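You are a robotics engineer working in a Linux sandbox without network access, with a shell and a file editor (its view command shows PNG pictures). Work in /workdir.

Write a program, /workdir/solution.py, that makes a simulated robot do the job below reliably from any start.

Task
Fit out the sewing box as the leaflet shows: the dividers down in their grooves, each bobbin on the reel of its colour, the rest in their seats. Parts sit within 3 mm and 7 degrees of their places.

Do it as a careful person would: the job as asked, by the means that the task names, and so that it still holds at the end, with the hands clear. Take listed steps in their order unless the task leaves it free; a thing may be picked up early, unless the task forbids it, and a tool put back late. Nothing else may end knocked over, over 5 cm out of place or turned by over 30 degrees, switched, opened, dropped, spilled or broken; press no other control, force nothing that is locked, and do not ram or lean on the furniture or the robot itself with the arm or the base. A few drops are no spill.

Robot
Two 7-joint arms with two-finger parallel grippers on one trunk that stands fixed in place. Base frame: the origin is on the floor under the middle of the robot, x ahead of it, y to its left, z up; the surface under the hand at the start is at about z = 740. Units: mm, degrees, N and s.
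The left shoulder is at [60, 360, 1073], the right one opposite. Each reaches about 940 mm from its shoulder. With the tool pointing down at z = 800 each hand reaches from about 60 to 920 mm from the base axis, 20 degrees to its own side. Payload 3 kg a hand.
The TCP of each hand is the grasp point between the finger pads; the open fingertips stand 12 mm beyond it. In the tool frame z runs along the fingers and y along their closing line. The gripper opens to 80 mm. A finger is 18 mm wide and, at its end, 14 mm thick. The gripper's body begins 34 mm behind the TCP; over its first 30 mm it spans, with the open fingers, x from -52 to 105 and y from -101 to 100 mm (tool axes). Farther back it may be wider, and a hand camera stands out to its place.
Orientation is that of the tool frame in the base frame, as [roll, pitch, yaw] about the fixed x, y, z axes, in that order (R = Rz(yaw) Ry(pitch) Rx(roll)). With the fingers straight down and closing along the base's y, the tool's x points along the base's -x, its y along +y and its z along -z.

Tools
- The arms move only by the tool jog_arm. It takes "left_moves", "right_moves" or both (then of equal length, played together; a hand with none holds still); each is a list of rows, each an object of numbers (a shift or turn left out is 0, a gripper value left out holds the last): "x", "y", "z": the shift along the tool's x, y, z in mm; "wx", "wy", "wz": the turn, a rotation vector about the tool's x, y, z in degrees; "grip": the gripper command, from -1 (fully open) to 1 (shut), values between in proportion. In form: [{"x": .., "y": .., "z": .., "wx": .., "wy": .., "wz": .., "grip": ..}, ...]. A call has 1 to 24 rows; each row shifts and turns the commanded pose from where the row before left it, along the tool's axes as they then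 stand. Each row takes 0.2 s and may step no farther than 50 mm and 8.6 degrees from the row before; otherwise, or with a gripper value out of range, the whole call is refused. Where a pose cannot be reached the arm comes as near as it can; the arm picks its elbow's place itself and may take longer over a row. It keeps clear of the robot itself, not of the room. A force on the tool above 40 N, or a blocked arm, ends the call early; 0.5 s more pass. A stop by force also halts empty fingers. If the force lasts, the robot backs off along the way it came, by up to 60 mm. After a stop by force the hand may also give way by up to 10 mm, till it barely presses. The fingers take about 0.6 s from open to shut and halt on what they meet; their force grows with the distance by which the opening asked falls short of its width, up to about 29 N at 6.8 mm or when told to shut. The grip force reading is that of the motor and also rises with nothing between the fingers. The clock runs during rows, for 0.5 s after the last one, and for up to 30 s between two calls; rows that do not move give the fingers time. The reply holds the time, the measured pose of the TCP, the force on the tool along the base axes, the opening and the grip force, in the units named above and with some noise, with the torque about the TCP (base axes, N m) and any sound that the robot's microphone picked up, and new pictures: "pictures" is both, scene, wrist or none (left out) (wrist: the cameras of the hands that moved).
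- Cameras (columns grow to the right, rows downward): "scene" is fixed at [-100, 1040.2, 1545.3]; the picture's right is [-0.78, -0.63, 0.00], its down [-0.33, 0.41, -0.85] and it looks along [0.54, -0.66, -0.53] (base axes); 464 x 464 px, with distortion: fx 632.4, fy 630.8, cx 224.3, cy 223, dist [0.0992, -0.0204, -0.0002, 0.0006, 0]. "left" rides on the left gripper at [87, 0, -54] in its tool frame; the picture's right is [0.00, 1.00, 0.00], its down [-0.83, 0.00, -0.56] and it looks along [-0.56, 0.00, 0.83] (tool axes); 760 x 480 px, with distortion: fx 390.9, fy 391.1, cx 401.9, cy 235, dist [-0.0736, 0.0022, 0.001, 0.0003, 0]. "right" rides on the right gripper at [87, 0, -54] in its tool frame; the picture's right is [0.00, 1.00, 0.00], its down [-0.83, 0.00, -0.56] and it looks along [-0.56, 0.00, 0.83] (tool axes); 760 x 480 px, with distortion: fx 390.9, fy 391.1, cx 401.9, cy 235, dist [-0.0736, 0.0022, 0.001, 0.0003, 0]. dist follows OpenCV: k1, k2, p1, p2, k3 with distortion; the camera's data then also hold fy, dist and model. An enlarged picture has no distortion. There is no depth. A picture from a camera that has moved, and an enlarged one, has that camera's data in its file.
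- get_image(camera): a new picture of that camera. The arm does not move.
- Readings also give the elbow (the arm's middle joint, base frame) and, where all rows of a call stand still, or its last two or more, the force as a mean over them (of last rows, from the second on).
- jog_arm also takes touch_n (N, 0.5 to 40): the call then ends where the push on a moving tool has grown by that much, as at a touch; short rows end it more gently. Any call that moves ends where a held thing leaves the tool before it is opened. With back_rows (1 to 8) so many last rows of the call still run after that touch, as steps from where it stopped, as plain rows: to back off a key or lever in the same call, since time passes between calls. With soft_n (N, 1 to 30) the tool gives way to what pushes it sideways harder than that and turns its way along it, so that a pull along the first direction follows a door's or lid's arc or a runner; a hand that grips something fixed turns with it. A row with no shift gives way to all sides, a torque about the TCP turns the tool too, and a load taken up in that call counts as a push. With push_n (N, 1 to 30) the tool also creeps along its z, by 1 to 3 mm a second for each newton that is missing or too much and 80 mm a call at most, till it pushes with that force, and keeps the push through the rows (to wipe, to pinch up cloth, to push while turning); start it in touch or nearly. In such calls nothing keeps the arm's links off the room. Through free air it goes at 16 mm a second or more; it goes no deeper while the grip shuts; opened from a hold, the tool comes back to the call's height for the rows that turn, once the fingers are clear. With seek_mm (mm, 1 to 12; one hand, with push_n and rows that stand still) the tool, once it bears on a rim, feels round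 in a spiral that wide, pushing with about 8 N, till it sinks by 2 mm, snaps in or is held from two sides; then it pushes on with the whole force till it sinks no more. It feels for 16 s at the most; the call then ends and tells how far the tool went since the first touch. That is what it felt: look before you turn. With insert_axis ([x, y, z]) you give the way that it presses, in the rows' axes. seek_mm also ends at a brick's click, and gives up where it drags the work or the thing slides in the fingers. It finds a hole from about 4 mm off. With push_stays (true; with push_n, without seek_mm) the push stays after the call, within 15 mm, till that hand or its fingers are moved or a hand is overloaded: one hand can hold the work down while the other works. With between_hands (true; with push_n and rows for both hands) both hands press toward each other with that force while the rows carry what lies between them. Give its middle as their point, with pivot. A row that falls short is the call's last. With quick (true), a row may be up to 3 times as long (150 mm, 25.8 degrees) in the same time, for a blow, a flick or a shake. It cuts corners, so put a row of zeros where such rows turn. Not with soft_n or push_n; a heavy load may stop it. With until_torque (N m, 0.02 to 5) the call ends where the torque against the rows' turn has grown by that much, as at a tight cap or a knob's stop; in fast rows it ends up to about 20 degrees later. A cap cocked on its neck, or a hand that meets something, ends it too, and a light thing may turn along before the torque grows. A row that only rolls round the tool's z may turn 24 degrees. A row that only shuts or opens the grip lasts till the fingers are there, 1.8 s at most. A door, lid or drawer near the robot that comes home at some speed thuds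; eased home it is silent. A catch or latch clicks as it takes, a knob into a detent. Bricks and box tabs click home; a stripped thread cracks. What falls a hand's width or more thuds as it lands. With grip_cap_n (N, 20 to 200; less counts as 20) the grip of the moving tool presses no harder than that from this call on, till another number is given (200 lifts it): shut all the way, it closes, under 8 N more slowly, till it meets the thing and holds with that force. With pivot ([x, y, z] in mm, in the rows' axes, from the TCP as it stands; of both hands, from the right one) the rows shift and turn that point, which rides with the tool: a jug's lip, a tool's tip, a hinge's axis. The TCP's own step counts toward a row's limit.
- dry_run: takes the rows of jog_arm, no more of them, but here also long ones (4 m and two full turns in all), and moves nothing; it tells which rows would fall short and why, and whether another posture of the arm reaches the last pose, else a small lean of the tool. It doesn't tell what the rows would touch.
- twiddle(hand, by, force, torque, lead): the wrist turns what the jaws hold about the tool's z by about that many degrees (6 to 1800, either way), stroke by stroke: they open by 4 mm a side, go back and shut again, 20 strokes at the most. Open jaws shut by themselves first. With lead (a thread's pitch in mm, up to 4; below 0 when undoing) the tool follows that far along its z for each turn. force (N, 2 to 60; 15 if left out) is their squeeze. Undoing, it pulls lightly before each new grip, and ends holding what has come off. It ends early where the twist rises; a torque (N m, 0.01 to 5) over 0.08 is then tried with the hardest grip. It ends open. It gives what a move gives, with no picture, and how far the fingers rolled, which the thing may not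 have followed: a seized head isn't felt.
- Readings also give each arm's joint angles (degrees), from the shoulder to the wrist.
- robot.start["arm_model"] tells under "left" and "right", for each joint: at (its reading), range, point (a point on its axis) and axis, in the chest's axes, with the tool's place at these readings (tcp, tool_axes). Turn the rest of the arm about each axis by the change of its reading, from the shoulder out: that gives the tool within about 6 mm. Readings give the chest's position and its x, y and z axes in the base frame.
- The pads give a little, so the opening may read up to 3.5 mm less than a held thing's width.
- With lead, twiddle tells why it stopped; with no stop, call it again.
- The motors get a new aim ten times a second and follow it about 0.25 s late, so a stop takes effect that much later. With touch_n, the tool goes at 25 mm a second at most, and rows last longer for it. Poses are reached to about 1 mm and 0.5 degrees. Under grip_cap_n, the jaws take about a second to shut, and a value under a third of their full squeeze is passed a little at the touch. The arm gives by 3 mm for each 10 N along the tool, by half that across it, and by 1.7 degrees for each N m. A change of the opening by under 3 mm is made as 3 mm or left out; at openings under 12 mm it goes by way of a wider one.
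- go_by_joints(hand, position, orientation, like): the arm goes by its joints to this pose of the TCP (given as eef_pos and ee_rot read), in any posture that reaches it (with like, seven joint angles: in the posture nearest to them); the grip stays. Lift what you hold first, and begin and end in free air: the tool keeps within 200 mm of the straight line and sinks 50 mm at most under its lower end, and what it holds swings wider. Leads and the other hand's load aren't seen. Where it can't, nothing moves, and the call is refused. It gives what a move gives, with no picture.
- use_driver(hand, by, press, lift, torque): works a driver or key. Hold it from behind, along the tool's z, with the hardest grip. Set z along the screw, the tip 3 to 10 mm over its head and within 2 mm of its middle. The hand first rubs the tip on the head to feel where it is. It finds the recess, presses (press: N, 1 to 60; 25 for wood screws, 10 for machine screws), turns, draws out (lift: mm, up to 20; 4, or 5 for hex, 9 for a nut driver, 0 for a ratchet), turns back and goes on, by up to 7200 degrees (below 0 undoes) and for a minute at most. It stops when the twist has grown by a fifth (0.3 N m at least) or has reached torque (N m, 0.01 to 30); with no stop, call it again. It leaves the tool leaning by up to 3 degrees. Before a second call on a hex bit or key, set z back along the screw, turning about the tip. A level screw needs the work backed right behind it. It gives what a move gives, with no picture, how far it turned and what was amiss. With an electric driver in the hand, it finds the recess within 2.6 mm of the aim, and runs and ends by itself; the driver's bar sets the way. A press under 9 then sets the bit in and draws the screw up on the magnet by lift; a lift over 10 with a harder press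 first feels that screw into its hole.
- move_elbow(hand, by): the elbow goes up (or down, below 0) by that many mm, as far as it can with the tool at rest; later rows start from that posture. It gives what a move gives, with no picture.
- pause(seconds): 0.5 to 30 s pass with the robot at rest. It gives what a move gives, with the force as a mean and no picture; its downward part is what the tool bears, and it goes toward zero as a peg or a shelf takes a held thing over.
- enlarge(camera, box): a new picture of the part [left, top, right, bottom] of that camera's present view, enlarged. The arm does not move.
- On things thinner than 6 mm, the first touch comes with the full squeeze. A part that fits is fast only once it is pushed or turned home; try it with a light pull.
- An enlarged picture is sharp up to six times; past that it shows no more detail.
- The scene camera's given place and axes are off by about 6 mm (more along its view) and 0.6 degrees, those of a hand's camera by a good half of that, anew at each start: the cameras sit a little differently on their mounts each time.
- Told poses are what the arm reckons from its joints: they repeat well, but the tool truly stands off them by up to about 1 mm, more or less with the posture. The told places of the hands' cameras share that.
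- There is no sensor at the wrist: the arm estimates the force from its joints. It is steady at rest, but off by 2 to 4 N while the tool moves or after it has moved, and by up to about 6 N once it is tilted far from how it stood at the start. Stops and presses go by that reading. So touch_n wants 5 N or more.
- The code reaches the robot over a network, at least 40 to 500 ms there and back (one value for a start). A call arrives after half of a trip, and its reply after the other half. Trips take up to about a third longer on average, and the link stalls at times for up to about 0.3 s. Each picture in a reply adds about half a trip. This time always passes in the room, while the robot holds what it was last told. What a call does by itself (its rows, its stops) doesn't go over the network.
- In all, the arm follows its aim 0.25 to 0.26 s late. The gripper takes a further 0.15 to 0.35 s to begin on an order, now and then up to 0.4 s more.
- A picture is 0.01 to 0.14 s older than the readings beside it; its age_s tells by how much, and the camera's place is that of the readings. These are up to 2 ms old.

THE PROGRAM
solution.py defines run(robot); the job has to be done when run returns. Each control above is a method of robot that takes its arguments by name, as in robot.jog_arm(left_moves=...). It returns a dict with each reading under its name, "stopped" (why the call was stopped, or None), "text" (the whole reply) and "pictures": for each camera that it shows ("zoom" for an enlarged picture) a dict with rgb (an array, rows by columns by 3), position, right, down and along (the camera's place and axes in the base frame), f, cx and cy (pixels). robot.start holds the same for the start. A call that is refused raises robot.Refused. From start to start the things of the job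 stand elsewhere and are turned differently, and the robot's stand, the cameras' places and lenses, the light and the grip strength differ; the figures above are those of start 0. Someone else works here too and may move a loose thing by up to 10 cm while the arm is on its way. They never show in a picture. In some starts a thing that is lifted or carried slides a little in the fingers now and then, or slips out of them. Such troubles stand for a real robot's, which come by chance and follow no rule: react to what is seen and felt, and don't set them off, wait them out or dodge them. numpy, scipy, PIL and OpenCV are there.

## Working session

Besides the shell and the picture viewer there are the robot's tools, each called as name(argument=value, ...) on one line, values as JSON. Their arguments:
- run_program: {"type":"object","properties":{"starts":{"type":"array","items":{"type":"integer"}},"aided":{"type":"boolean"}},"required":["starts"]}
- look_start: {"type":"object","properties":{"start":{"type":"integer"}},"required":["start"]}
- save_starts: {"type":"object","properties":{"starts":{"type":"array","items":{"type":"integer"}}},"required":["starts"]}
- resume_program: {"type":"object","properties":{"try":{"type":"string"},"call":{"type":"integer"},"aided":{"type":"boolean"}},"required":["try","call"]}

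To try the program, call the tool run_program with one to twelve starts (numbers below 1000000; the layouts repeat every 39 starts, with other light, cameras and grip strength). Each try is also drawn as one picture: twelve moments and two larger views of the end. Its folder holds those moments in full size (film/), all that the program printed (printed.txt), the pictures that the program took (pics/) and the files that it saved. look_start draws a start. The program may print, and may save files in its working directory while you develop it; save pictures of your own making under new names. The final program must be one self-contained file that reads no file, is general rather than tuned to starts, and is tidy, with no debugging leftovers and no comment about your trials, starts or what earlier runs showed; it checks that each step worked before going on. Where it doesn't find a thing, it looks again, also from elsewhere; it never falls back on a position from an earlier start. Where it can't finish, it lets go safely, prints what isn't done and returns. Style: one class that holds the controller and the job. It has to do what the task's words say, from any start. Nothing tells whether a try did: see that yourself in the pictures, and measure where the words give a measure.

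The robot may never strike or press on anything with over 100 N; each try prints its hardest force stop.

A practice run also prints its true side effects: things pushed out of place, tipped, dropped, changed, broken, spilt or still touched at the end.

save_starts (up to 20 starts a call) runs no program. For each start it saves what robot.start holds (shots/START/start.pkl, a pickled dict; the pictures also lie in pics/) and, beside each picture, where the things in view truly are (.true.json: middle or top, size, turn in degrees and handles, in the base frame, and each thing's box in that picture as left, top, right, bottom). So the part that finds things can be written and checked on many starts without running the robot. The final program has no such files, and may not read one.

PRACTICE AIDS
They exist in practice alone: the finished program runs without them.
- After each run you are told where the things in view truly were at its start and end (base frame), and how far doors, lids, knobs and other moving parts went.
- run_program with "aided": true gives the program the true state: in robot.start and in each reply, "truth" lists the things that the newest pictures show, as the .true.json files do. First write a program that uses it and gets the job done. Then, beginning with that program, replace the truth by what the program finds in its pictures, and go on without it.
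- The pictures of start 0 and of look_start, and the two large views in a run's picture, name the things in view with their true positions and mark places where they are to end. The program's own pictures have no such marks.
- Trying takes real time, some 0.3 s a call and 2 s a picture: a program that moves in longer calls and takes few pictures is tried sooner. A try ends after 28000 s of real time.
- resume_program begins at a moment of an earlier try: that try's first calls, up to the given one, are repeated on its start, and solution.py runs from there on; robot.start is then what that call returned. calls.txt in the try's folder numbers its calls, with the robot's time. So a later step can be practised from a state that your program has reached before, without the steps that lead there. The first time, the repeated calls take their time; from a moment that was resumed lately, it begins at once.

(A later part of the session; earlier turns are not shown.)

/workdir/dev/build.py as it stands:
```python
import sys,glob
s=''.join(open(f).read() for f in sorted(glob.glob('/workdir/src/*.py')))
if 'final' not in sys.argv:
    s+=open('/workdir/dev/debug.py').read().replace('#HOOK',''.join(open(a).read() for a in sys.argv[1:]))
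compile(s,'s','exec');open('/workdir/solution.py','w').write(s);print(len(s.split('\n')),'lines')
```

```bash
cd /workdir && cat src/c_move.py
```

```text
    # ---------------------------------------------------------------- moving

    def measured(self, hand):
        """The hand's pose as read, with its yaw counted on from the aim."""
        tool = Rotation.from_euler("xyz", self.read[hand + "_ee_rot"], degrees=True).as_matrix()
        angles = self.angles(tool @ DOWN)
        angles[0] += 360 * round((self.aim[hand][3] - angles[0]) / 360)
        return np.r_[self.read[hand + "_eef_pos"], angles]

    def load(self, hand):
        return self.held if self.held and self.held.hand == hand else None

    def held_frame(self):
        return self.tool(self.measured(self.held.hand)) @ self.held.grasp

    @staticmethod
    def raised(pose, by):
        return pose + np.r_[0, 0, by, 0, 0, 0]

    @staticmethod
    def between(start, end, pace=45):
        """The poses after the start on a straight way to the end, one for each row."""
        change = end - start
        count = max(np.linalg.norm(change[:3]) / pace, np.abs(change[3:]).sum() / 8.4)
        return list(np.linspace(start, end, int(count) + 2)[1:])

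    def jog(self, hand, poses, opening=None, look=False, pressing=False, **options):
        """Run through the poses. Returns whether the hand got to the last one."""
        while poses:
            batch, poses = poses[:24], poses[24:]
            rows = []
            for start, end in zip([self.aim[hand]] + batch, batch):
                step = np.linalg.inv(self.tool(start)) @ self.tool(end)
                turn = Rotation.from_matrix(step[:3, :3]).as_rotvec(degrees=True)
                rows.append(dict(zip(("x", "y", "z", "wx", "wy", "wz"), np.r_[step[:3, 3], turn].tolist())))
            if opening is not None:
                rows[0]["grip"] = float(np.clip(1 - opening / 40, -1, 1))
            if look and not poses:
                options["pictures"] = "wrist"
            self.read.update(self.robot.jog_arm(**{hand + "_moves": rows}, **options))
            self.aim[hand] = batch[-1]
            error = self.measured(hand) - self.aim[hand]
            arrived = not self.read["stopped"] and np.abs(error).max() < 8
            if not (arrived and pressing):
                self.aim[hand] = self.aim[hand] + error * (0.25 if arrived and np.abs(error).max() < 1.5 else 1)
            if self.load(hand) and self.read[hand + "_width"] < max(self.held.width - 7, 0.6):
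                self.held.part.frame = self.frame(np.r_[self.aim[hand][:2], TABLE - 50])
                self.held = None
                raise RuntimeError("it slipped out of the fingers")
            if not arrived:
                return False
        return True

    def go(self, hand, *legs, **options):
        """Go through free air, with a short halt after each leg: a pose or a list of poses."""
        poses = [self.aim[hand]]
        for leg in legs:
            for pose in np.atleast_2d(leg):
                poses += self.between(poses[-1], pose)
            poses.append(poses[-1])
        if not self.jog(hand, poses[1:], **options):
            self.mishaps[hand].append(poses[-1])
            raise RuntimeError(f"the {hand} hand did not get through: {self.read['stopped'] or 'it fell short'}")

    def feel(self, hand, pose, pace, force):
        """Go toward the pose until the hand meets something. Returns whether it did."""
        return not self.jog(hand, self.between(self.aim[hand], pose, pace), touch_n=force)

    def travel(self, hand, goal, **options):
        """Rise, cross over everything and come down at the goal; an idle hand waits aside."""
        other = "left" if hand == "right" else "right"
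        if not self.load(other) and np.abs(self.aim[other] - PARK[other]).max() > 20 and np.any(goal != PARK[hand]):
            self.travel(other, np.array(PARK[other], float))
        start = self.aim[hand]
        legs = []
        if np.linalg.norm((goal - start)[:2]) > 15 or np.abs(goal - start)[3:].max() > 6:
            load = self.load(hand)
            hanging = 12
            if load:
                lowest = min(self.carry(self.tool(pose) @ load.grasp, load.part.hull)[:, 2].min() - pose[2] for pose in (start, goal))
                hanging = max(hanging, (3 if load.part.round else 10) - lowest)
            obstacles = self.obstacles(load and load.part)
            for z in TABLE + PIN_TOP + hanging + np.arange(12, 300, 20):
                ends = [self.raised(pose, max(z - pose[2], 0)) for pose in (start, goal)]
                legs = [ends[0], [self.drawn_in(hand, pose) for pose in self.between(*ends, 35)] + ends[1:]]
                if all(self.clearance(pose, 80, obstacles) > 12 for pose in legs[1]):
                    break
        self.go(hand, *legs, goal, **options)

    def untwist(self):
        """Bring an arm that has worked itself into an odd posture back to a plain one, aside."""
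        for hand in SHOULDER:
            if abs(self.read[hand + "_joint angles"][2]) > 60:
                with suppress(RuntimeError):
                    self.travel(hand, np.array(PARK[hand], float))
                self.jog(hand, self.between(self.aim[hand], self.raised(self.aim[hand], PARK[hand][2] - self.aim[hand][2])))
                self.read.update(self.robot.go_by_joints(hand=hand, position=PARK[hand][:3], orientation=(180, 0, 180),
                                                         like=self.robot.start[hand + "_joint angles"]))
                self.aim[hand] = np.array(PARK[hand], float)
                self.aim[hand] = self.measured(hand)

    def level_pose(self, hand, pose):
        """The nearest pose in easy reach that has the fingers straight down."""
        return self.drawn_in(hand, pose * (1, 1, 1, 1, 0, 0))

    def drawn_in(self, hand, pose):
        """The pose, moved toward the shoulder until it is in easy reach."""
        inward = (SHOULDER[hand] - pose[:3]) * [1, 1, 0]
        while self.spare_reach(hand, pose) < 12:
            pose = pose + np.r_[3 * inward / np.linalg.norm(inward), 0, 0, 0]
        return pose

    def look(self, hand, pose, **options):
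        self.travel(hand, pose, look=True, **options)
        return self.make_view(hand, self.read["pictures"][hand])

    def look_at(self, hand, target, distance, slant=25, turn=0):
        """A view of the target from the shoulder's side, more slanted where the reach is short."""
        yaw = self.heading(target - SHOULDER[hand]) + turn
        ahead = np.degrees(np.arccos(self.mount[hand][2, 2]))
        for slant in (slant, slant + 10, slant + 20):
            pose = self.view_pose(hand, target, distance, yaw, ahead - slant)
            if self.spare_reach(hand, pose) > -60:
                break
        pose = self.drawn_in(hand, pose)
        obstacles = self.obstacles()
        while self.clearance(pose, 80, obstacles) < 25 and pose[2] < TABLE + 400:
            pose = self.raised(pose, 20)
        return self.look(hand, pose, opening=None if self.load(hand) else 80)

    def view_pose(self, hand, target, distance, yaw, pitch):
        pose = np.array([0, 0, 0, yaw, pitch, 0], float)
        pose[:3] = target - self.carry(self.tool(pose) @ self.mount[hand], UP * distance)
        return pose

    def grip(self, hand, opening):
        self.jog(hand, [self.aim[hand]], opening=opening, pressing=True)
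        return self.read[hand + "_width"]

    # ---------------------------------------------------------------- planning

    def wrist(self, hand, pose):
        """Where the centre of the arm's wrist is at the pose."""
        along = self.tool(pose)[:3, 2]
        arm = pose[:3] - 207 * along - SHOULDER[hand]
        across = arm - along * (arm @ along)
        return SHOULDER[hand] + arm - 88 * across / np.linalg.norm(across)

    def spare_reach(self, hand, pose):
        return LONGEST_STRETCH - np.linalg.norm(self.wrist(hand, pose) - SHOULDER[hand])

    def yaws(self, hand, point, step, along=None):
        """The yaws that the wrist can turn to at the point, in steps from the box's direction
        or from another."""
        first = self.heading((self.box if along is None else along)[:, 0])
        low, high = self.heading(point - SHOULDER[hand]) + TWIST[hand]
        return first + step * np.arange(np.ceil((low - first) / step), (high - first) / step)

    def obstacles(self, without=None, near=None):
        """Points on all that the hand has to keep clear of."""
        clouds = [self.clutter]
        clouds += [self.carry(part.frame, part.hull) for part in self.parts
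                   if part.frame is not None and part is not without]
        if self.box is not None:
            fittings = [self.ring(x, y, radius - less, top) for x, y, radius, top in HOLDERS.values() for less in (0, 3)]
            fittings += [self.ring(x, PIN_Y, PIN_RADIUS, PIN_TOP - z, 6) for x in PIN_X.values() for z in range(0, 50, 12)]
            for half, z in product((BOX_OUTER, BOX_INNER), (BOX_TOP, 26, 14)):
                corners = np.c_[np.array([(1, 1), (-1, 1), (-1, -1), (1, -1)]) * half, np.full(4, z)]
                fittings += map(np.linspace, corners, np.roll(corners, 1, 0), (40, 70, 40, 70))
            clouds.append(self.carry(self.box, np.vstack(fittings)))
        cloud = np.vstack(clouds)
        return cloud if near is None else cloud[np.linalg.norm(cloud[:, :2] - near[:2], axis=1) < 320]

    def clearance(self, pose, opening, obstacles):
        """The least gap between the hand and the obstacles or the table; below 0 they overlap.
        With two openings, all counts that the fingers sweep between them."""
        tool = self.tool(pose)
        x, y, z = ((obstacles - pose[:3]) @ tool[:3, :3]).T
        blocks = np.vstack([HAND_BLOCKS, np.add(FINGER_BLOCKS, [0, 0, np.min(opening) / 2, np.max(opening) / 2, 0])])
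        x0, x1, y0, y1, bottom = blocks.T[..., None]
        out = np.array([np.maximum(x0 - x, x - x1), np.maximum(np.where(y0, y0, -y1) - abs(y), abs(y) - y1), z - bottom])
        gaps = np.linalg.norm(np.maximum(out, 0), axis=0) + np.minimum(out.max(axis=0), 0)
        rise = tool[2, :3]
        lowest = pose[2] + np.minimum(x0 * rise[0], x1 * rise[0]) - y1 * abs(rise[1]) + bottom * rise[2]
        return min(gaps.min(initial=99), 3 * (lowest.min() - TABLE))

    def leeway(self, hand, pose, opening, obstacles):
        """The hand's clearance at the pose. It counts for less where the arm can barely reach
        the pose and rise from it, where the wrist comes near something or the arm near the
        trunk, and where something has gone wrong for this hand before."""
        spare = min(self.spare_reach(hand, pose), self.spare_reach(hand, self.raised(pose, 90)))
        if spare <= 0:
            return -np.inf
        wrist = self.wrist(hand, pose)
        wrist_room = np.linalg.norm(obstacles - wrist, axis=1).min(initial=wrist[2] - TABLE)
        trunk_room = np.linalg.norm(np.linspace(SHOULDER[hand], pose[:3], 20)[:, :2], axis=1).min()
        mishaps = sum(1 if abs(pose[3] - other[3]) < 25 else 0.4 for other in self.mishaps[hand]
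                      if np.linalg.norm((pose - other)[:2]) < 30)
        return min(self.clearance(pose, opening, obstacles), 1 + spare / 3, (wrist_room - 65) / 10,
                   (trunk_room - 220) / 5, 2 / mishaps if mishaps else np.inf)

    def pose_for(self, part, grasp, target, yaw):
        """The pose near the yaw that brings the part, lying in the tool as the grasp says, to
        the target. A round part may be turned any way about its axis, a divider end for end."""
        if part.round:
            axis = DOWN @ grasp[:3, 2]
            angles = np.r_[yaw, np.degrees([-np.arcsin(axis[0]), np.arctan2(axis[1], axis[2])])]
            return np.r_[target[:3, 3] - self.carry(self.tool(np.r_[0, 0, 0, angles]), grasp[:3, 3]), angles]
        wanted = self.tool(np.array([0, 0, 0, yaw, 0, 0]))
        tool = max((target @ self.frame(0, (flip, 0, 0)) @ np.linalg.inv(grasp) for flip in (0, 180)),
                   key=lambda tool: np.sum(tool[:3, :3] * wanted[:3, :3] * [1, 1, 9]))
        own, pitch, _ = self.angles(tool[:3, :3] @ DOWN)
        return np.r_[tool[:3, 3], own + 360 * round((yaw - own) / 360), pitch, 0]

    def plan(self, hand, part, grasp, target, opening, enough, step=5):
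        """The best pose in reach for the part at the target, and its clearance."""
        obstacles = self.obstacles(part, near=target[:3, 3])
        outward = self.heading(target[:3, 3] - SHOULDER[hand])
        best = (-np.inf, -np.inf, None)
        for yaw in self.yaws(hand, target[:3, 3], *((step,) if part.round else (180, target))):
            pose = self.pose_for(part, grasp, target, yaw)
            gap = self.leeway(hand, pose, opening, obstacles)
            merit = min(gap, enough) - abs(yaw - outward) / 200
            if merit > best[0] and abs(pose[3] - yaw) < 45:
                best = (merit, gap, pose)
        return best[1:]

    @staticmethod
    def headroom(pitch):
        """How high over the ground the TCP has to stay for the fingertips to keep off it."""
        return 2.5 + FINGERTIP * np.cos(np.radians(pitch)) + 9 * abs(np.sin(np.radians(pitch)))

    def plain_grasp(self, part, pitch=0):
        """The grasp from above on a part that stands; a short divider is held off its middle."""
        lift = max(part.hold, self.headroom(pitch))
        aside = 5 * (pitch > 40) if part.round else 0 if part.long else -20
        return np.linalg.inv(self.tool(np.array([aside, 0, lift, 0, pitch, 0])))

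    def end_grasp(self, part):
        """The grasp by its edges on the end of a divider that lies flat."""
        return np.linalg.inv(self.tool(np.array([min(part.length / 2 - 11, 95), -11, DIVIDER_HEIGHT / 2, 0, 0, 90])))

    def opening_for(self, part, grasp):
        if part.round:
            return 14 + part.width + 2 * abs(grasp[1, 3])
        return 14 + np.ptp(self.carry(grasp, part.hull)[:, 1])

    def plan_standing(self, part):
        """The hand, pose and grasp for a part that stands: upright if it can be, and by a hand
        that can also seat it if there is one. Where the hand has no room right over a round
        part, it stays to one side, and one finger sweeps the part in."""
        best = (-np.inf, None)
        ways = product((0, 1, -1), (0, 10, 20, 30, 38, 46)) if part.round else [(0, 0)]
        for (side, pitch), hand in product(ways, SHOULDER):
            cost = pitch / 10 + 4 * abs(side) + np.linalg.norm(part.frame[:3, 3] - SHOULDER[hand]) / 2000
            if 5 - cost <= best[0]:
                continue
            centred = self.plain_grasp(part, pitch)
            grasp = self.frame((0, side * (64 - part.width) / 2, 0)) @ centred
            gap, pose = self.plan(hand, part, grasp, part.frame, (part.width, self.opening_for(part, grasp)), 7, 10)
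            if gap > 0 and min(gap, 5) - cost > best[0]:
                direct = self.plan(hand, part, centred, self.box @ part.seat, part.width + 5, 4, 10)[0] > 0.5
                merit = min(gap, 5) - cost - 1.5 * (not direct)
                if merit > best[0] and (direct or part.round):
                    best = (merit, (hand, pose, grasp))
        return best[1]

    def plan_flat(self, part, frame):
        """The right hand's hold on the end of a divider that lies flat on the table."""
        gap, pose = self.plan("right", part, self.end_grasp(part), frame, DIVIDER_HEIGHT + 14, 7)
        return ("right", pose, self.end_grasp(part)) if gap > 0 else None

    def plan_passing(self, part):
        """The left hand's hold on a divider that the right hand holds up."""
        return "left", self.pose_for(part, self.plain_grasp(part), part.frame, 0), self.plain_grasp(part)

    def round_rescues(self, part, hand):
        """Poses that lift a fallen round part, by its sides or its ends, each with its cost and
        the width between the pads, before and after they shut. Those cost least from which it
        can be stood up at once."""
        hull, height = self.carry(part.frame, part.hull), 2 * part.middle[2]
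        frames = [part.frame] + [self.turned(part, part.frame, (180, 0, 0))] * part.either_way
        for frame, yaw in product(frames, self.yaws(hand, part.frame[:3, 3], 10)):
            level = self.frame(0, (yaw, 0, 0))[:3, :3]
            ahead, aside, up = frame[:3, 2] @ level
            endwise, width = abs(aside) > 0.93, max(np.ptp(hull @ level[:, 1]), part.width * (abs(aside) < 0.35))
            if abs(aside) > 0.35 and not endwise or width > 68:
                continue
            anchor = self.carry(frame, UP * max(height / 2, min(part.hold, height - 9) * (not endwise)))
            axis = self.carry(frame, np.arange(1, height)[:, None] * UP)
            pads = (8, 3 + part.width / 2 if endwise else 8)
            for pitch, forward, back in product(range(-40, 41, 10), (0, 6, -6), (0, 8, 13, 18)):
                axes = self.frame(0, (yaw, pitch, 0))[:3, :3]
                point = anchor + axes @ (forward, 0, back)
                point[2] = max(point[2], hull[:, 2].min() + self.headroom(pitch), hull[:, 2].max() - 26)
                if np.sum(np.all(np.abs(((axis - point) @ axes)[:, ::2] + (0, 2)) < pads, axis=1)) > 1:
                    righted = pitch + np.degrees(np.arctan2(-ahead, up)) + 360 * (up < -0.9 and ahead > 0)
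                    cost = 7 if endwise else 4 * abs(aside) + abs(righted - np.clip(righted, -20, 55)) / 14
                    yield cost + abs(pitch) / 30 + (abs(forward) + back) / 7, np.r_[point, yaw, pitch, 0], width, width - 2

    def divider_rescues(self, part, hand):
        """Poses that lift a fallen divider, by its faces or its edges, with cost and widths."""
        frame, middle = part.frame, self.carry(part.frame, part.middle)
        for yaw, along in product(self.yaws(hand, middle, 180, frame),
                                  np.arange(15 - part.length / 2, part.length / 2 - 14, 8)):
            angles = yaw, -np.degrees(np.arcsin(frame[2, 0])) * np.sign(np.cos(np.radians(yaw - self.heading(frame[:, 0])))), 0
            axes = self.frame(0, angles)[:3, :3]
            across, rise = np.abs(frame[:3, 2] @ axes[:, 1:]) * DIVIDER_HEIGHT / 2
            point = middle + along * frame[:3, 0]
            if across > 7.5:
                tip = np.maximum(point + (11 - rise) * axes[:, 2], (0, -np.inf, TABLE + 13))
                yield abs(along) / 50 + rise / 4, np.r_[tip, angles], 2 * across + 2, 2 * across
            for higher in (0, 6) * bool(rise > 7.5):
                tip = point + (rise - 2 + higher) * axes[:, 2]
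                yield abs(along) / 50 + (across + higher) / 4, np.r_[tip, angles], 2 * across + 4, part.width

    def best_option(self, part, options, shifts):
        """Of options (cost, hand, pose, opening), the one that has most room for its cost, at
        the pose shifted in each of these ways. Returns hand, pose and opening, or None."""
        obstacles = self.obstacles(part, near=part.frame[:3, 3] if part.round else None)
        best = (-np.inf, None)
        for cost, hand, pose, opening in sorted(options, key=lambda option: option[0]):
            gap = 5
            for shift in shifts:
                if gap > 0 and gap - cost > best[0]:
                    gap = min(gap, self.leeway(hand, pose + np.r_[shift, 0, 0, 0], opening, obstacles))
            if gap > 0 and gap - cost > best[0]:
                best = (gap - cost, (hand, pose, np.max(opening)))
        return best[1]

    def plan_rescue(self, part):
        """The hand, pose and opening of the best hold on a fallen part, or None."""
        rescues = self.round_rescues if part.round else self.divider_rescues
        options = [(cost + (12 - slack) / 3 + np.linalg.norm(pose[:3] - SHOULDER[hand]) / 2000, hand, pose, (shut, width + slack))
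                   for hand in SHOULDER for cost, pose, width, shut in rescues(part, hand) for slack in (12, 5)]
        return self.best_option(part, options, (UP, 20 * UP))

    def presses(self, part, hand):
        """Options that set the shut fingertips, or one of the open hand, on top of the part."""
        points = self.carry(part.frame, part.hull - part.middle) - part.frame[:3, 3]
        middle = self.carry(part.frame, part.middle)
        offsets = np.vstack([self.ring(0, 0, radius, 0, 8) for radius in (2, 7, 13)])
        for yaw, pitch in product(self.yaws(hand, middle, 15), (0, 20, -20)):
            axes = self.frame(0, (yaw, pitch, 0))[:3, :3]
            for offset, side in product(offsets, (0, 1, -1)):
                local = (points - offset) @ axes
                under = local[np.all(np.abs(local[:, :2]) < (7, 5 if side else 12), axis=1), 2]
                if len(under) > 3:
                    tip = middle + offset + axes @ (0, 47 * side, under.max() + FINGERTIP)
                    cost = np.linalg.norm(offset) / 4 + abs(pitch) / 20 + abs(side) + abs(yaw) / 400
                    yield cost, hand, np.r_[tip, yaw, pitch, 0], 80 * abs(side)

    def plan_drag(self, part):
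        """The hand, pose, opening and shift with which fingertips slide a part into the open."""
        obstacles = self.obstacles(part)
        points = self.carry(part.frame, part.hull)
        nearest = KDTree(obstacles[obstacles[:, 2] > points[:, 2].min() + 3, :2])

        def room(shift):
            gaps = [nearest.query((points + share * shift)[:, :2])[0] for share in np.linspace(0.1, 1, 10)]
            return np.mean(np.minimum(np.min(gaps, axis=1), 30)) - 50 * np.mean(np.less(gaps, 3))

        options = [option for hand in SHOULDER for option in self.presses(part, hand)]
        shifts = np.vstack([self.ring(0, 0, distance, 0, 24) for distance in (12, 25, 45)])
        for shift in sorted(shifts, key=room)[:-9:-1]:
            if plan := self.best_option(part, options, (shift - UP, shift / 2 - UP, -UP)):
                return *plan, shift
        raise RuntimeError("no hand can get at it")

    def resting_leans(self):
        """The hand's pitch and roll in which to let go of the held part on the table, each with
        its cost: a round part upright, a divider flat or else so that it falls flat."""
        part, grasp = self.held.part, self.held.grasp
        if not part.round:
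            return [(0, (np.degrees(np.arctan(grasp[2, 0] / grasp[0, 0])), 0 if self.held.width > 12 else 22))]
        axis = DOWN @ grasp[:3, 2]
        upright = np.degrees(np.arctan2(-axis[0], axis[2])) * (abs(axis[1]) < 0.7)
        return [(0.375 * abs(goal - pitch), (pitch, 0)) for goal in upright + np.arange(-360, 361, 180 * (2 - part.either_way))
                for pitch in np.clip(goal, -20, (72, 64, 56, 48)) if -120 <= goal <= 240]

    def plan_rest(self):
        """The pose in which to let go of the held part on a bare spot, and its frame then."""
        part, hand, grasp = self.held.part, self.held.hand, self.held.grasp
        obstacles = self.obstacles(part)
        nearest = KDTree(obstacles[:, :2])
        cells = self.map_cells(TABLE)[::8, ::8][self.room[::8, ::8] > 45]
        cells = cells[(nearest.query(cells[:, :2])[0] > 50) & (np.linalg.norm((cells - SHOULDER[hand])[:, :2], axis=1) > 300)]
        detour = np.linalg.norm(cells - self.aim[hand][:3], axis=1) + 0.5 * np.linalg.norm(cells - self.box[:3, 3], axis=1)
        for cell in cells[np.argsort(detour)]:
            if any(self.spare_reach(taker, np.r_[cell + 15 * UP, 0, 0, 0]) < 40 for taker in ("left", "right")[:2 - part.round]):
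                continue
            for yaw in sorted(self.yaws(hand, cell, 15), key=lambda yaw: abs(yaw - self.aim[hand][3])):
                options = []
                for cost, lean in self.resting_leans():
                    points = self.carry(self.tool(np.r_[0, 0, 0, yaw, lean]) @ grasp, part.hull)
                    pose = np.r_[cell - np.r_[points.mean(axis=0)[:2], points[:, 2].min()], yaw, lean]
                    drop = max(0, 0.5 - self.clearance(pose, self.held.width + 8, obstacles[:0]) / 3)
                    options.append((cost + drop, self.raised(pose, drop)))
                pose = min(options, key=lambda option: option[0])[1]
                frame, outward = self.tool(pose) @ grasp, (cell - SHOULDER[hand])[:2]
                points = self.carry(frame, part.hull)[:, :2]
                if (self.tool(pose)[:2, 2] @ outward < 0.6 * np.linalg.norm(outward)
                        and self.sample(self.room.T, (points - MAP_LOW) / MAP_STEP).min() > 15 and nearest.query(points)[0].min() > 22
                        and self.leeway(hand, self.raised(pose, 2), self.held.width + 10, obstacles) > 5
                        and (part.round or self.held.width < 12 or self.plan_flat(part, frame))):
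                    return pose, frame
        raise RuntimeError("there is no room to set it down")
```

```bash
cd /workdir && cat src/d_job.py
```

```text
    # ---------------------------------------------------------------- looking around

    def overview(self, shift=0):
        spots = {"left": ((490, 150, 20), (530, 450, 20), (780, 450, 30), (780, 150, 30)),
                 "right": ((520, -280, 20), (490, -40, 20), (780, -40, 30), (780, -280, 30))}
        views = []
        for hand in spots:
            for x, y, slant in spots[hand]:
                target = np.array([x - shift, y + shift, TABLE])
                views.append(self.look(hand, self.view_pose(hand, target, 420, 0, 34 - slant), opening=80))
        return views

    def look_round(self, spot, distance, hand=None):
        hand = hand or min(SHOULDER, key=lambda hand: np.linalg.norm(SHOULDER[hand] - spot))
        turns = (70, 0, -70) if hand == "left" else (-70, 0, 70)
        return [self.look_at(hand, np.r_[spot[:2], TABLE + 10], distance, 25, turn) for turn in turns]

    def survey(self):
        """Find the box, learn from it how the cameras sit, and then find all parts."""
        for shift in (0, 50, -50):
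            views = self.overview(shift)
            self.box = self.find_box(views)
            if self.box is not None:
                break
        else:
            raise RuntimeError("the box was not found")
        self.map_table(views)
        for hand, turns in (("right", (-50, 50, 0)), ("left", (0, 85, -90))):
            close = [self.look_at(hand, self.box[:3, 3], 310, 30, turn) for turn in turns]
            self.find_pads(close)
            self.box, _ = self.align(close, self.box_edges, self.box, (10, 10, 0.3, 0, 0, 3), (12, 8, 5, 3, 2), calibrate=True)
        self.map_table(views)
        self.find_parts(views)
        if any(part.frame is None for part in self.parts):
            self.find_parts(views + self.overview(-30))
        self.map_rack(views)

    def find_parts(self, views):
        self.find_dividers([part for part in self.parts if not part.round], views)
        for part in sorted(self.parts, key=lambda part: -part.middle[2]):
            if part.round:
                agreement, frame = self.find_round(part, self.cleared_for(part, views))
                part.frame = frame if agreement > 0.9 else None

    def search(self, part, views):
        """The part's frame in whatever stance the views show it, or None."""
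        if not part.round:
            likeness, frame = self.find_fallen_divider(part, views)
            return frame if likeness > 0.45 else None
        views = self.cleared_for(part, views)
        agreement, frame = self.find_round(part, views)
        if agreement < 1.55:
            fallen = self.find_fallen_round(part, views)
            if fallen[0] > agreement + 0.1:
                agreement, frame = fallen
        return frame if agreement > 0.9 else None

    def find_again(self, part, attempt):
        """Look round the part's last place and, failing that, over the whole table, until the
        part is seen from near by. Returns whether it turns out to sit in its place."""
        self.find_box_again("left")
        searched_all = False
        for look in range(5):
            if part.frame is None and not searched_all:
                part.frame, searched_all = self.search(part, self.overview(20 * (attempt % 3))), True
            if part.frame is None:
                break
            spot, part.frame = self.carry(part.frame, part.middle), None
            part.frame = self.search(part, self.look_round(spot, 340 if look == 0 else 250 if part.round else 300))
            if look and part.frame is not None and np.linalg.norm((self.carry(part.frame, part.middle) - spot)[:2]) < 70:
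                break
        else:
            part.frame = None
        seat = self.box @ part.seat
        if part.frame is None or np.linalg.norm((part.frame - seat)[:3, 3]) < 8:
            if self.sits(part, self.look_round(seat[:3, 3], 290)):
                return True
        if part.frame is None:
            raise RuntimeError("it was not found")
        return False

    def pinpoint(self, part, view):
        """The part's frame from a close view."""
        frame = part.frame
        if part.round:
            likeness, frame = self.climb(part, frame, [view], (3, 3, 0, 0, 0, 0))
            frame, met = self.align([view], self.part_edges(part), frame, (2, 2, 0, 0, 0, 0), (4, 2))
            if likeness > 0.45 and met > (0.6 if part.either_way else 0.4):
                return frame
        else:
            axes = self.frame(0, (self.heading(frame[:, 0]), 0, 0))[:3, :3]
            for aside, turn in product((0, 7, -7), (0, 4, -4)):
                start = self.nudged(frame, np.r_[0, aside, 0, 0, 0, turn], axes)
                fitted, met = self.align([view], self.part_edges(part), start, (5, 3, 0, 0, 0, 2), (12, 8, 4, 2), axes)
                if met > 0.65:
                    return fitted
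        raise RuntimeError("it is not where it was")

    def check_box(self, views, frame=None):
        """Measure the box's place anew, starting from the frame or from where it was."""
        spread = (1, 1, 0, 0, 0, 0.3) if frame is None else (3, 3, 0, 0, 0, 1)
        frame, met = self.align(views, self.box_edges, self.box if frame is None else frame, spread, (8, 4, 2))
        if met > 0.25:
            self.box = frame
            for part in self.parts:
                if part.done:
                    part.frame = self.box @ part.seat
        return met > 0.25

    def find_box_again(self, hand):
        """Look round the box and find it afresh, for it may have been pushed."""
        views = self.look_round(self.box[:3, 3], 360, hand)
        frame = self.find_box(views)
        if frame is not None and frame[:3, 0] @ self.box[:3, 0] < 0:
            frame = frame @ self.frame(0, (180, 0, 0))
        if not self.check_box(views, frame):
            raise RuntimeError("the box is not where it was")

    def check_held(self, view):
        """Measure how the held part lies in the tool."""
        part, frame = self.held.part, view.tool @ self.held.grasp
        if part.round:
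            fitted, met = self.align([view], self.part_edges(part), frame, (1, 0.5, 0.5, 0.3, 0.5, 0), (6, 4, 2), view.tool[:3, :3])
            frame = fitted if met > 0.4 else frame
        else:
            frame = self.slide_to_marks(part, view, frame)
        self.held.grasp = np.linalg.inv(view.tool) @ frame

    def sits(self, part, views):
        """Whether the views show the part's outline and colours in its place."""
        seat = self.box @ part.seat
        frame, met = self.align(views, self.part_edges(part), seat, (1, 1, 0, 0, 0, 0), (4, 2))
        return met + self.likeness(part, frame, views) > (0.45 if part.steel else 0.7) and np.linalg.norm(frame - seat) < 2.5

    def inspect(self):
        """Look the box over once more; what isn't seen in its place gets a closer look."""
        views = self.look_round(self.box[:3, 3], 340, "left")
        for part in self.parts:
            if part.done and not self.sits(part, views):
                part.done = self.sits(part, self.look_round(part.frame[:3, 3], 290))

    # ---------------------------------------------------------------- handling

    def pick(self, part, planner):
        """Take the part after a close look, in the way that the planner gives."""
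        for _ in range(3):
            plan = planner(part)
            if plan is None:
                raise RuntimeError("no hand can get at it")
            hand, pose, grasp = plan
            opening = self.opening_for(part, grasp)
            if part.round:
                view = self.look(hand, self.raised(pose, max(60, part.hold + 15)), opening=opening)
            else:
                back = np.r_[self.carry(self.tool(pose), (part.length / 2 - 60, 0, -120)), pose[3:]]
                view = self.look(hand, self.drawn_in(hand, back), opening=60)
            before, part.frame = part.frame, self.pinpoint(part, view)
            if np.linalg.norm(part.frame - before) < 4:
                break
        self.take(part, hand, self.pose_for(part, grasp, part.frame, pose[3]), opening)

    def take(self, part, hand, pose, opening, short=3):
        """Come down to the pose, shut the fingers on the part and lift it. If the other hand
        holds the part, that hand lets go and draws back. The way down may end so much short."""
        above = self.raised(pose, 45)
        self.travel(hand, above, opening=opening)
        near = self.raised(pose, 5)
        if not self.jog(hand, self.between(above, near, 5) + self.between(near, pose, 1.3) + [pose], touch_n=8):
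            self.feel(hand, pose, 1.3, 12)
        if self.measured(hand)[2] > pose[2] + short:
            raise RuntimeError("the fingers met something on the way down")
        width = self.grip(hand, 0)
        grasp = self.squared(part, np.linalg.inv(self.tool(self.measured(hand))) @ part.frame, width)
        if self.read["stopped"] or width < 0.6 or not -7 < width - np.ptp(self.carry(grasp, part.hull)[:, 1]) < 2:
            raise RuntimeError("the fingers did not get hold of it")
        giver, self.held = self.held, SimpleNamespace(part=part, hand=hand, grasp=grasp, width=width, ready=False)
        if giver:
            self.grip(giver.hand, giver.width + 16)
            self.go(giver.hand, np.r_[self.carry(self.tool(self.aim[giver.hand]), -120 * UP), self.aim[giver.hand][3:]])
        self.go(hand, above)

    def squared(self, part, grasp, width):
        """The grasp after the pads have centred the part and turned it square to them."""
        axis = grasp[:3, 2 if part.round or width > 12 else 1]
        square = axis * ((1, 0, 1) if part.round and abs(axis[1]) < 0.7 else (0, 1, 0))
        turn = Rotation.align_vectors([square], [axis])[0].as_rotvec(degrees=True)
        grasp = self.nudged(grasp, np.r_[0, 0, 0, turn], pivot=np.linalg.inv(grasp)[:3, 3])
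        grasp[1, 3] -= self.carry(grasp, part.middle)[1]
        return grasp

    def release(self, frame):
        """Let go of the held part where the frame is."""
        held, self.held = self.held, None
        held.part.frame = frame
        self.grip(held.hand, max(held.width + 7, 12))

    def set_down(self):
        """Put the held part on a bare spot of the table. The hand leans only above that spot."""
        part, hand = self.held.part, self.held.hand
        pose, frame = self.plan_rest()
        above = self.raised(pose, 110)
        self.travel(hand, self.level_pose(hand, above))
        self.go(hand, above, self.raised(pose, 25))
        over_table = self.clearance(pose, self.held.width + 8, np.zeros((0, 3))) / 3
        self.feel(hand, self.raised(pose, max(-8, 1.5 - over_table)), 1.5, 7)
        self.release(self.frame(np.r_[self.carry(frame, part.middle)[:2], TABLE]) if part.round else frame)
        self.go(hand, above, self.level_pose(hand, above))

    def drag(self, hand, pose, opening, shift):
        """Press lightly on a part at the pose and slide it by the shift."""
        self.travel(hand, self.raised(pose, 30), opening=opening)
        self.feel(hand, self.raised(pose, -4), 1.5, 7)
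        if self.aim[hand][2] > pose[2] + 5:
            raise RuntimeError("the fingers met something on the way down")
        self.jog(hand, [self.raised(self.aim[hand], -2)], pressing=True)
        self.feel(hand, self.aim[hand] + np.r_[shift, 0, 0, 0], 4, 15)
        self.go(hand, self.raised(self.measured(hand), 50))

    def pass_over(self, part):
        """Take a flat divider with the right hand, turn it upright and give it to the left."""
        self.pick(part, lambda part: self.plan_flat(part, part.frame))
        place = (self.frame(HANDOVER) @ np.linalg.inv(self.held.grasp))[:3, 3]
        self.travel("right", np.r_[place, 0, 0, 0])
        self.go("right", np.r_[place, 0, 0, 90])
        part.frame = self.held_frame()
        self.pick(part, self.plan_passing)

    def fetch(self, part):
        """Get the part into a hand as it is to go into the box. A fallen part may first have to
        be righted, or laid where it can be taken; then no hand holds it yet."""
        middle = self.carry(part.frame, part.middle)
        flat = not part.round and middle[2] < TABLE + 5.5
        if flat:
            along = part.frame[:3, 0] * np.sign(np.cross(part.frame[:3, 0], part.frame[:3, 2])[2])
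            part.frame = self.frame(np.r_[middle[:2], TABLE + 2], (self.heading(along), 0, -90)) @ self.frame(-part.middle)
        if self.tilt(part.frame) < (6 if part.round else 25) and self.plan_standing(part):
            self.pick(part, self.plan_standing)
            self.held.ready = True
        elif flat and self.plan_flat(part, part.frame):
            self.pass_over(part)
            self.held.ready = True
        elif part.misses < 2 and (plan := self.plan_rescue(part)):
            part.misses += 1
            self.take(part, *plan, short=6)
            part.misses = 0
        else:
            part.misses = 0
            self.drag(*self.plan_drag(part))

    def square_up(self):
        """Stand the held divider on the box's rim. That turns it level between the fingers and
        tells how low it hangs; if it has slid up or down, the fingers take hold anew."""
        part, hand = self.held.part, self.held.hand
        self.held.grasp[:3, :3] = np.rint(self.held.grasp[:3, :3])
        self.held.grasp[:, 3] = self.plain_grasp(part)[:, 3]
        options = []
        for side in (1, -1):
            across = side * np.abs(part.seat[:2, 1]) * np.add(BOX_OUTER, BOX_INNER) / 2
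            rim = self.box @ self.frame(np.r_[across, BOX_TOP], self.angles(part.seat))
            gap, pose = self.plan(hand, part, self.held.grasp, rim, 12, 4)
            if gap > 0:
                options.append((min(gap, 8) - np.linalg.norm((pose - self.aim[hand])[:3]) / 500, pose))
        if not options:
            return
        pose = max(options, key=lambda option: option[0])[1]
        self.travel(hand, self.raised(pose, 30))
        if not self.feel(hand, self.raised(pose, -16), 2, 12):
            raise RuntimeError("it did not come to stand on the rim")
        if abs(self.measured(hand)[2] - pose[2]) > 2:
            held, self.held = self.held, None
            self.grip(hand, 12)
            self.jog(hand, [pose, pose])
            self.held = held
            self.grip(hand, 0)
        self.held.grasp[2, 3] += self.measured(hand)[2] - pose[2]

    def line_up(self, pose, tolerance):
        """Go to the pose, and try again until the arm comes to rest near enough to it."""
        part, hand = self.held.part, self.held.hand
        lever = 0 if part.round else part.length / 2
        self.travel(hand, pose)
        for _ in range(6):
            error = self.measured(hand) - pose
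            if np.linalg.norm(error[:2]) + lever * abs(np.radians(error[3])) < tolerance:
                break
            self.go(hand, self.raised(pose, 4), pose)

    def insert(self, depth):
        """Lower the held part from above its seat. Returns how high over it the part stops."""
        part, hand = self.held.part, self.held.hand
        mouth = self.aim[hand]
        if part.round:
            entered, near, beyond = (self.raised(mouth, -by) for by in (min(9, depth - 3), depth - 3, depth + 4))
            poses = self.between(mouth, entered, 1.5) + self.between(entered, near, 5) + self.between(near, beyond, 1.5)
            if not self.jog(hand, poses, touch_n=7) and beyond[2] + 5.5 < self.aim[hand][2] < entered[2] + 1:
                self.feel(hand, beyond, 1.5, 10)
        else:
            self.work_in(hand, mouth)
            self.feel(hand, self.raised(mouth, -depth - 4), 2, 8)
        return (self.held_frame() - self.box @ part.seat)[2, 3]

    def work_in(self, hand, mouth):
        """Lower a divider with a small circling motion that sweeps a little lengthwise, so that
        each end finds its groove."""
        along, across = self.tool(mouth)[:3, :2].T
        poses = [self.raised(mouth, -2)]
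        for row, share in enumerate(np.linspace(0, 1, 43)):
            angle, size = np.radians(60 * row), min(0.5 + 2 * share, 1, 3.5 - 3 * share)
            ahead = 0.6 * size * np.cos(angle) + 1.6 * np.sin(2 * np.pi * share)
            shift = ahead * along + 1.2 * size * np.sin(angle) * across
            poses.append(self.raised(mouth, -3 - 4.5 * share) + np.r_[shift, 0, 0, 0])
        self.jog(hand, poses + [self.raised(mouth, -8)], pressing=True)

    def press_home(self, part, hand):
        """Press on a divider with the shut fingertips. Returns whether it is right down."""
        pose = self.aim[hand].copy()
        pose[2] = part.frame[2, 3] + DIVIDER_HEIGHT + FINGERTIP
        self.go(hand, self.raised(pose, 15))
        self.grip(hand, 0)
        self.feel(hand, self.raised(pose, -8), 1.5, 12)
        return self.measured(hand)[2] < pose[2] + 2

    def seat(self):
        """Bring the held part into its seat. Returns False if this hold will not do. A part that
        is well on its way in counts as in, for pulling it out again could lift the box."""
        part, hand = self.held.part, self.held.hand
        depth = part.entry - part.seat[2, 3] + 3
        if not part.round:
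            self.look_over_seat(depth + 42)
        for attempt in range(2 if part.round else 5):
            if attempt % 2:
                self.find_box_again(hand)
            if not part.round:
                self.square_up()
            yaw = self.look_over_seat(depth + (11 if part.round else 42))
            if yaw is None:
                return False
            self.line_up(self.raised(self.pose_for(part, self.held.grasp, self.box @ part.seat, yaw), depth), 0.8)
            if abs(self.insert(depth)) < 0.4 * (depth - 3):
                return True
        return False

    def look_over_seat(self, height):
        """Hold the part so high over its seat, and measure it and the box from there. Returns
        the yaw in which it can go in, or None."""
        part, hand = self.held.part, self.held.hand
        gap, pose = self.plan(hand, part, self.held.grasp, self.box @ part.seat, (part.width, part.width + 5), 4)
        if gap < 0:
            return None
        view = self.look(hand, self.raised(pose, height))
        self.check_held(view)
        if not self.check_box([view]):
            self.find_box_again(hand)
        return pose[3]

    def leave(self):
        """Let go of the part in its seat. Returns whether it is felt and seen to sit there."""
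        part, hand = self.held.part, self.held.hand
        above = self.raised(self.aim[hand], 60)
        self.release(self.box @ part.seat)
        down = part.round or self.press_home(part, hand)
        view = self.look(hand, above, opening=None if part.round else 20)
        return down and (self.sits(part, [view]) or self.sits(part, self.look_round(part.frame[:3, 3], 290, hand)))

    # ---------------------------------------------------------------- the job

    def fit(self, part):
        """Work at one part until it is seen to sit in its place. Returns whether it does."""
        known = part.frame is not None
        for attempt in range(16):
            try:
                if not self.held:
                    self.untwist()
                    if not known and self.find_again(part, attempt):
                        return True
                    known = False
                    self.fetch(part)
                if self.held and self.held.ready and self.seat():
                    if self.leave():
                        return True
                elif self.held:
                    stood = part.round and self.held.ready
                    self.set_down()
                    known = stood
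            except self.troubles as trouble:
                print(f"{part.name}: {trouble}")
                self.back_off()
        return False

    def back_off(self):
        """Rise from wherever a hand has been stopped; empty fingers open a little first."""
        for hand in SHOULDER:
            with suppress(*self.troubles):
                if self.aim[hand][2] < TABLE + 140:
                    self.mishaps[hand].append(self.aim[hand])
                    if not self.load(hand):
                        self.grip(hand, max(self.read[hand + "_width"] + 6, 12))
                    self.jog(hand, self.between(self.aim[hand], self.raised(self.aim[hand], 70), 20))
                if self.aim[hand][4] > 48:
                    self.jog(hand, self.between(self.aim[hand], self.level_pose(hand, self.aim[hand])))

    def run(self):
        try:
            self.survey()
            for part in self.parts:
                part.done = self.fit(part)
                if not part.done:
                    break
                part.frame = self.box @ part.seat
            if self.held:
                self.set_down()
            self.inspect()
        except self.troubles as trouble:
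            print(trouble)
            self.back_off()
        missing = [part.name for part in self.parts if not part.done]
        print("Not done: " + ", ".join(missing) if missing else "The box is fitted out.")


def run(robot):
    SewingBoxJob(robot).run()
```

```bash
cd /workdir && cp -r src src_v8 && python3 dev/build.py final && awk 'length>115 {print FILENAME": "FNR": "length": "$0}' src/*.py; python3 -m pyflakes solution.py; python3 -m pycodestyle --version; python3 -m black --version
```

```text
1555 lines
src/a_head.py: 187: 120:             name=name, round=True, steel=name == "thimble", either_way=entry == PIN_TOP, middle=UP * profile[-1][1] / 2,
src/b_see.py: 181: 116:                 np.sum((self.project(view, self.carry(view.tool if pads else moved, points)) - pixels) * normals, 1)
src/b_see.py: 239: 127:             middle = rounded(outer - BOX_ROUNDING, BOX_UNDERSIDE + BOX_ROUNDING if eye_out > outer + 0.15 * eye[2] else rim, 1)
src/b_see.py: 242: 125:             lines.append(self.line(middle - 0.87 * along, middle + 0.87 * along, np.multiply((0.4, -1, 0), eye_out < inner)))
src/b_see.py: 250: 117:                 lines += [self.line(low + side, high + side, contrast), self.line(high - side, low - side, contrast)]
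src/b_see.py: 254: 120:             points = (x, y, 0) + radius * out + np.where(out @ (eye - (x, y, 0)) > radius, BOX_FLOOR, top)[:, None] * UP
src/b_see.py: 281: 119:             marks = [(GROOVE_X + lip * NOTCH_WIDTH / 2, DIVIDER_HEIGHT - 1.2, (-0.3 * lip, 0, lip)) for lip in (1, -1)]
src/b_see.py: 288: 125:             score += np.sign(beyond) * cv2.remap(logs, pixels[None].astype(np.float32), None, cv2.INTER_LINEAR)[0] @ contrast
src/b_see.py: 333: 121:             pixels, _, normals = self.edge_normals(view, points[rim], points[np.roll(rim, -1)] - points[np.roll(rim, 1)])
src/b_see.py: 394: 122:                 view.labels[floor & (view.image[..., 1] < 1.2 * np.percentile(view.image[floor, 1], 80))] = LABEL["table"]
src/b_see.py: 400: 126:         cv2.fillConvexPoly(mask, cv2.convexHull(np.rint(np.clip(self.project(view, points), -999, 1999)).astype(np.int32)), 1)
src/b_see.py: 415: 120:         for angles, level in product([(0, 0, 0), (0, 180, 0), *product(range(0, 360, 45), [90], [0])], (0, 14, 30, 50)):
src/b_see.py: 418: 126:         scored = [(self.likeness(part, frame, views), frame) for view in views for frame in self.guesses(part, view, stances)]
src/b_see.py: 425: 124:                 fits.append(self.refine(part, level @ self.frame(-part.middle), views, (2, 2, 2, 0, 0, 12 * (pitch == 90))))
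src/b_see.py: 440: 117:             patches = ((1, (half, 2), (0, 0)), (-0.6, (half, 16), (999, 7)), (-0.4, (half + 25, 2), (half + 5, 999)))
src/b_see.py: 452: 130:                 solid[levels < other.frame[2, 3] + DIVIDER_HEIGHT + 12] *= ~self.footprint(other.frame, (other.length / 2 + 6, 8))
src/b_see.py: 460: 116:             cells = np.rint(np.c_[(points[:, 2] - levels[0]) / 5, (points[:, :2] - MAP_LOW) / MAP_STEP]).astype(int)
src/b_see.py: 463: 122:         axis = max((level @ self.frame(UP * z, (0, pitch, 0)) for z in levels for pitch in range(-30, 31, 2)), key=filled)
src/b_see.py: 464: 133:         starts = [axis @ self.frame(0, (0, 0, roll)) for roll in (0, 45, 90, 135)] + [level @ self.frame(UP * levels[0], (0, 0, 90))]
src/b_see.py: 470: 118:                 frame = self.align(views, self.part_edges(part), frame, (3, 2, 2, 4, 1, 1), reaches, frame[:3, :3])[0]
src/b_see.py: 473: 134:         notches = np.array(list(product((GROOVE_X, -GROOVE_X), [0], range(16, 25)) if part.long else product([0], [0], range(2, 11))))
src/b_see.py: 477: 119:             return sum(np.sum(self.sample(view.labels, self.project(view, points)) == LABEL["wood"]) for view in views)
src/b_see.py: 486: 118:         score, frame = self.best_match([(rim, [(1, (142, 87), (129, 74))]), (floor, [(1, (120, 65), (0, 0))])], TABLE)
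src/b_see.py: 496: 120:                                       (LABEL["wood"], LABEL["yellow"])) & self.visible(view, points)) for view in views)
src/b_see.py: 532: 121:         near = [self.footprint(part.frame, (60, 22)) for part in self.parts if not part.round and part.frame is not None]
src/c_move.py: 72: 116:         if not self.load(other) and np.abs(self.aim[other] - PARK[other]).max() > 20 and np.any(goal != PARK[hand]):
src/c_move.py: 80: 134:                 lowest = min(self.carry(self.tool(pose) @ load.grasp, load.part.hull)[:, 2].min() - pose[2] for pose in (start, goal))
src/c_move.py: 96: 124:                 self.jog(hand, self.between(self.aim[hand], self.raised(self.aim[hand], PARK[hand][2] - self.aim[hand][2])))
src/c_move.py: 97: 119:                 self.read.update(self.robot.go_by_joints(hand=hand, position=PARK[hand][:3], orientation=(180, 0, 180),
src/c_move.py: 165: 121:             fittings = [self.ring(x, y, radius - less, top) for x, y, radius, top in HOLDERS.values() for less in (0, 3)]
src/c_move.py: 166: 123:             fittings += [self.ring(x, PIN_Y, PIN_RADIUS, PIN_TOP - z, 6) for x in PIN_X.values() for z in range(0, 50, 12)]
src/c_move.py: 179: 117:         blocks = np.vstack([HAND_BLOCKS, np.add(FINGER_BLOCKS, [0, 0, np.min(opening) / 2, np.max(opening) / 2, 0])])
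src/c_move.py: 181: 121:         out = np.array([np.maximum(x0 - x, x - x1), np.maximum(np.where(y0, y0, -y1) - abs(y), abs(y) - y1), z - bottom])
src/c_move.py: 241: 117:         return np.linalg.inv(self.tool(np.array([min(part.length / 2 - 11, 95), -11, DIVIDER_HEIGHT / 2, 0, 0, 90])))
src/c_move.py: 260: 116:             gap, pose = self.plan(hand, part, grasp, part.frame, (part.width, self.opening_for(part, grasp)), 7, 10)
src/c_move.py: 299: 123:                     yield cost + abs(pitch) / 30 + (abs(forward) + back) / 7, np.r_[point, yaw, pitch, 0], width, width - 2
src/c_move.py: 306: 127:             angles = yaw, -np.degrees(np.arcsin(frame[2, 0])) * np.sign(np.cos(np.radians(yaw - self.heading(frame[:, 0])))), 0
src/c_move.py: 334: 130:         options = [(cost + (12 - slack) / 3 + np.linalg.norm(pose[:3] - SHOULDER[hand]) / 2000, hand, pose, (shut, width + slack))
src/c_move.py: 378: 127:         return [(0.375 * abs(goal - pitch), (pitch, 0)) for goal in upright + np.arange(-360, 361, 180 * (2 - part.either_way))
src/c_move.py: 387: 126:         cells = cells[(nearest.query(cells[:, :2])[0] > 50) & (np.linalg.norm((cells - SHOULDER[hand])[:, :2], axis=1) > 300)]
src/c_move.py: 388: 123:         detour = np.linalg.norm(cells - self.aim[hand][:3], axis=1) + 0.5 * np.linalg.norm(cells - self.box[:3, 3], axis=1)
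src/c_move.py: 390: 129:             if any(self.spare_reach(taker, np.r_[cell + 15 * UP, 0, 0, 0]) < 40 for taker in ("left", "right")[:2 - part.round]):
src/c_move.py: 403: 134:                         and self.sample(self.room.T, (points - MAP_LOW) / MAP_STEP).min() > 15 and nearest.query(points)[0].min() > 22
src/d_job.py: 31: 127:             self.box, _ = self.align(close, self.box_edges, self.box, (10, 10, 0.3, 0, 0, 3), (12, 8, 5, 3, 2), calibrate=True)
src/d_job.py: 70: 121:             if look and part.frame is not None and np.linalg.norm((self.carry(part.frame, part.middle) - spot)[:2]) < 70:
src/d_job.py: 94: 119:                 fitted, met = self.align([view], self.part_edges(part), start, (5, 3, 0, 0, 0, 2), (12, 8, 4, 2), axes)
src/d_job.py: 123: 132:             fitted, met = self.align([view], self.part_edges(part), frame, (1, 0.5, 0.5, 0.3, 0.5, 0), (6, 4, 2), view.tool[:3, :3])
src/d_job.py: 133: 125:         return met + self.likeness(part, frame, views) > (0.45 if part.steel else 0.7) and np.linalg.norm(frame - seat) < 2.5
src/d_job.py: 179: 120:             self.go(giver.hand, np.r_[self.carry(self.tool(self.aim[giver.hand]), -120 * UP), self.aim[giver.hand][3:]])
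src/d_job.py: 235: 123:             part.frame = self.frame(np.r_[middle[:2], TABLE + 2], (self.heading(along), 0, -90)) @ self.frame(-part.middle)
src/d_job.py: 294: 120:             poses = self.between(mouth, entered, 1.5) + self.between(entered, near, 5) + self.between(near, beyond, 1.5)
python3.13: No module named pyflakes
python3.13: No module named pycodestyle
python3.13: No module named black
```

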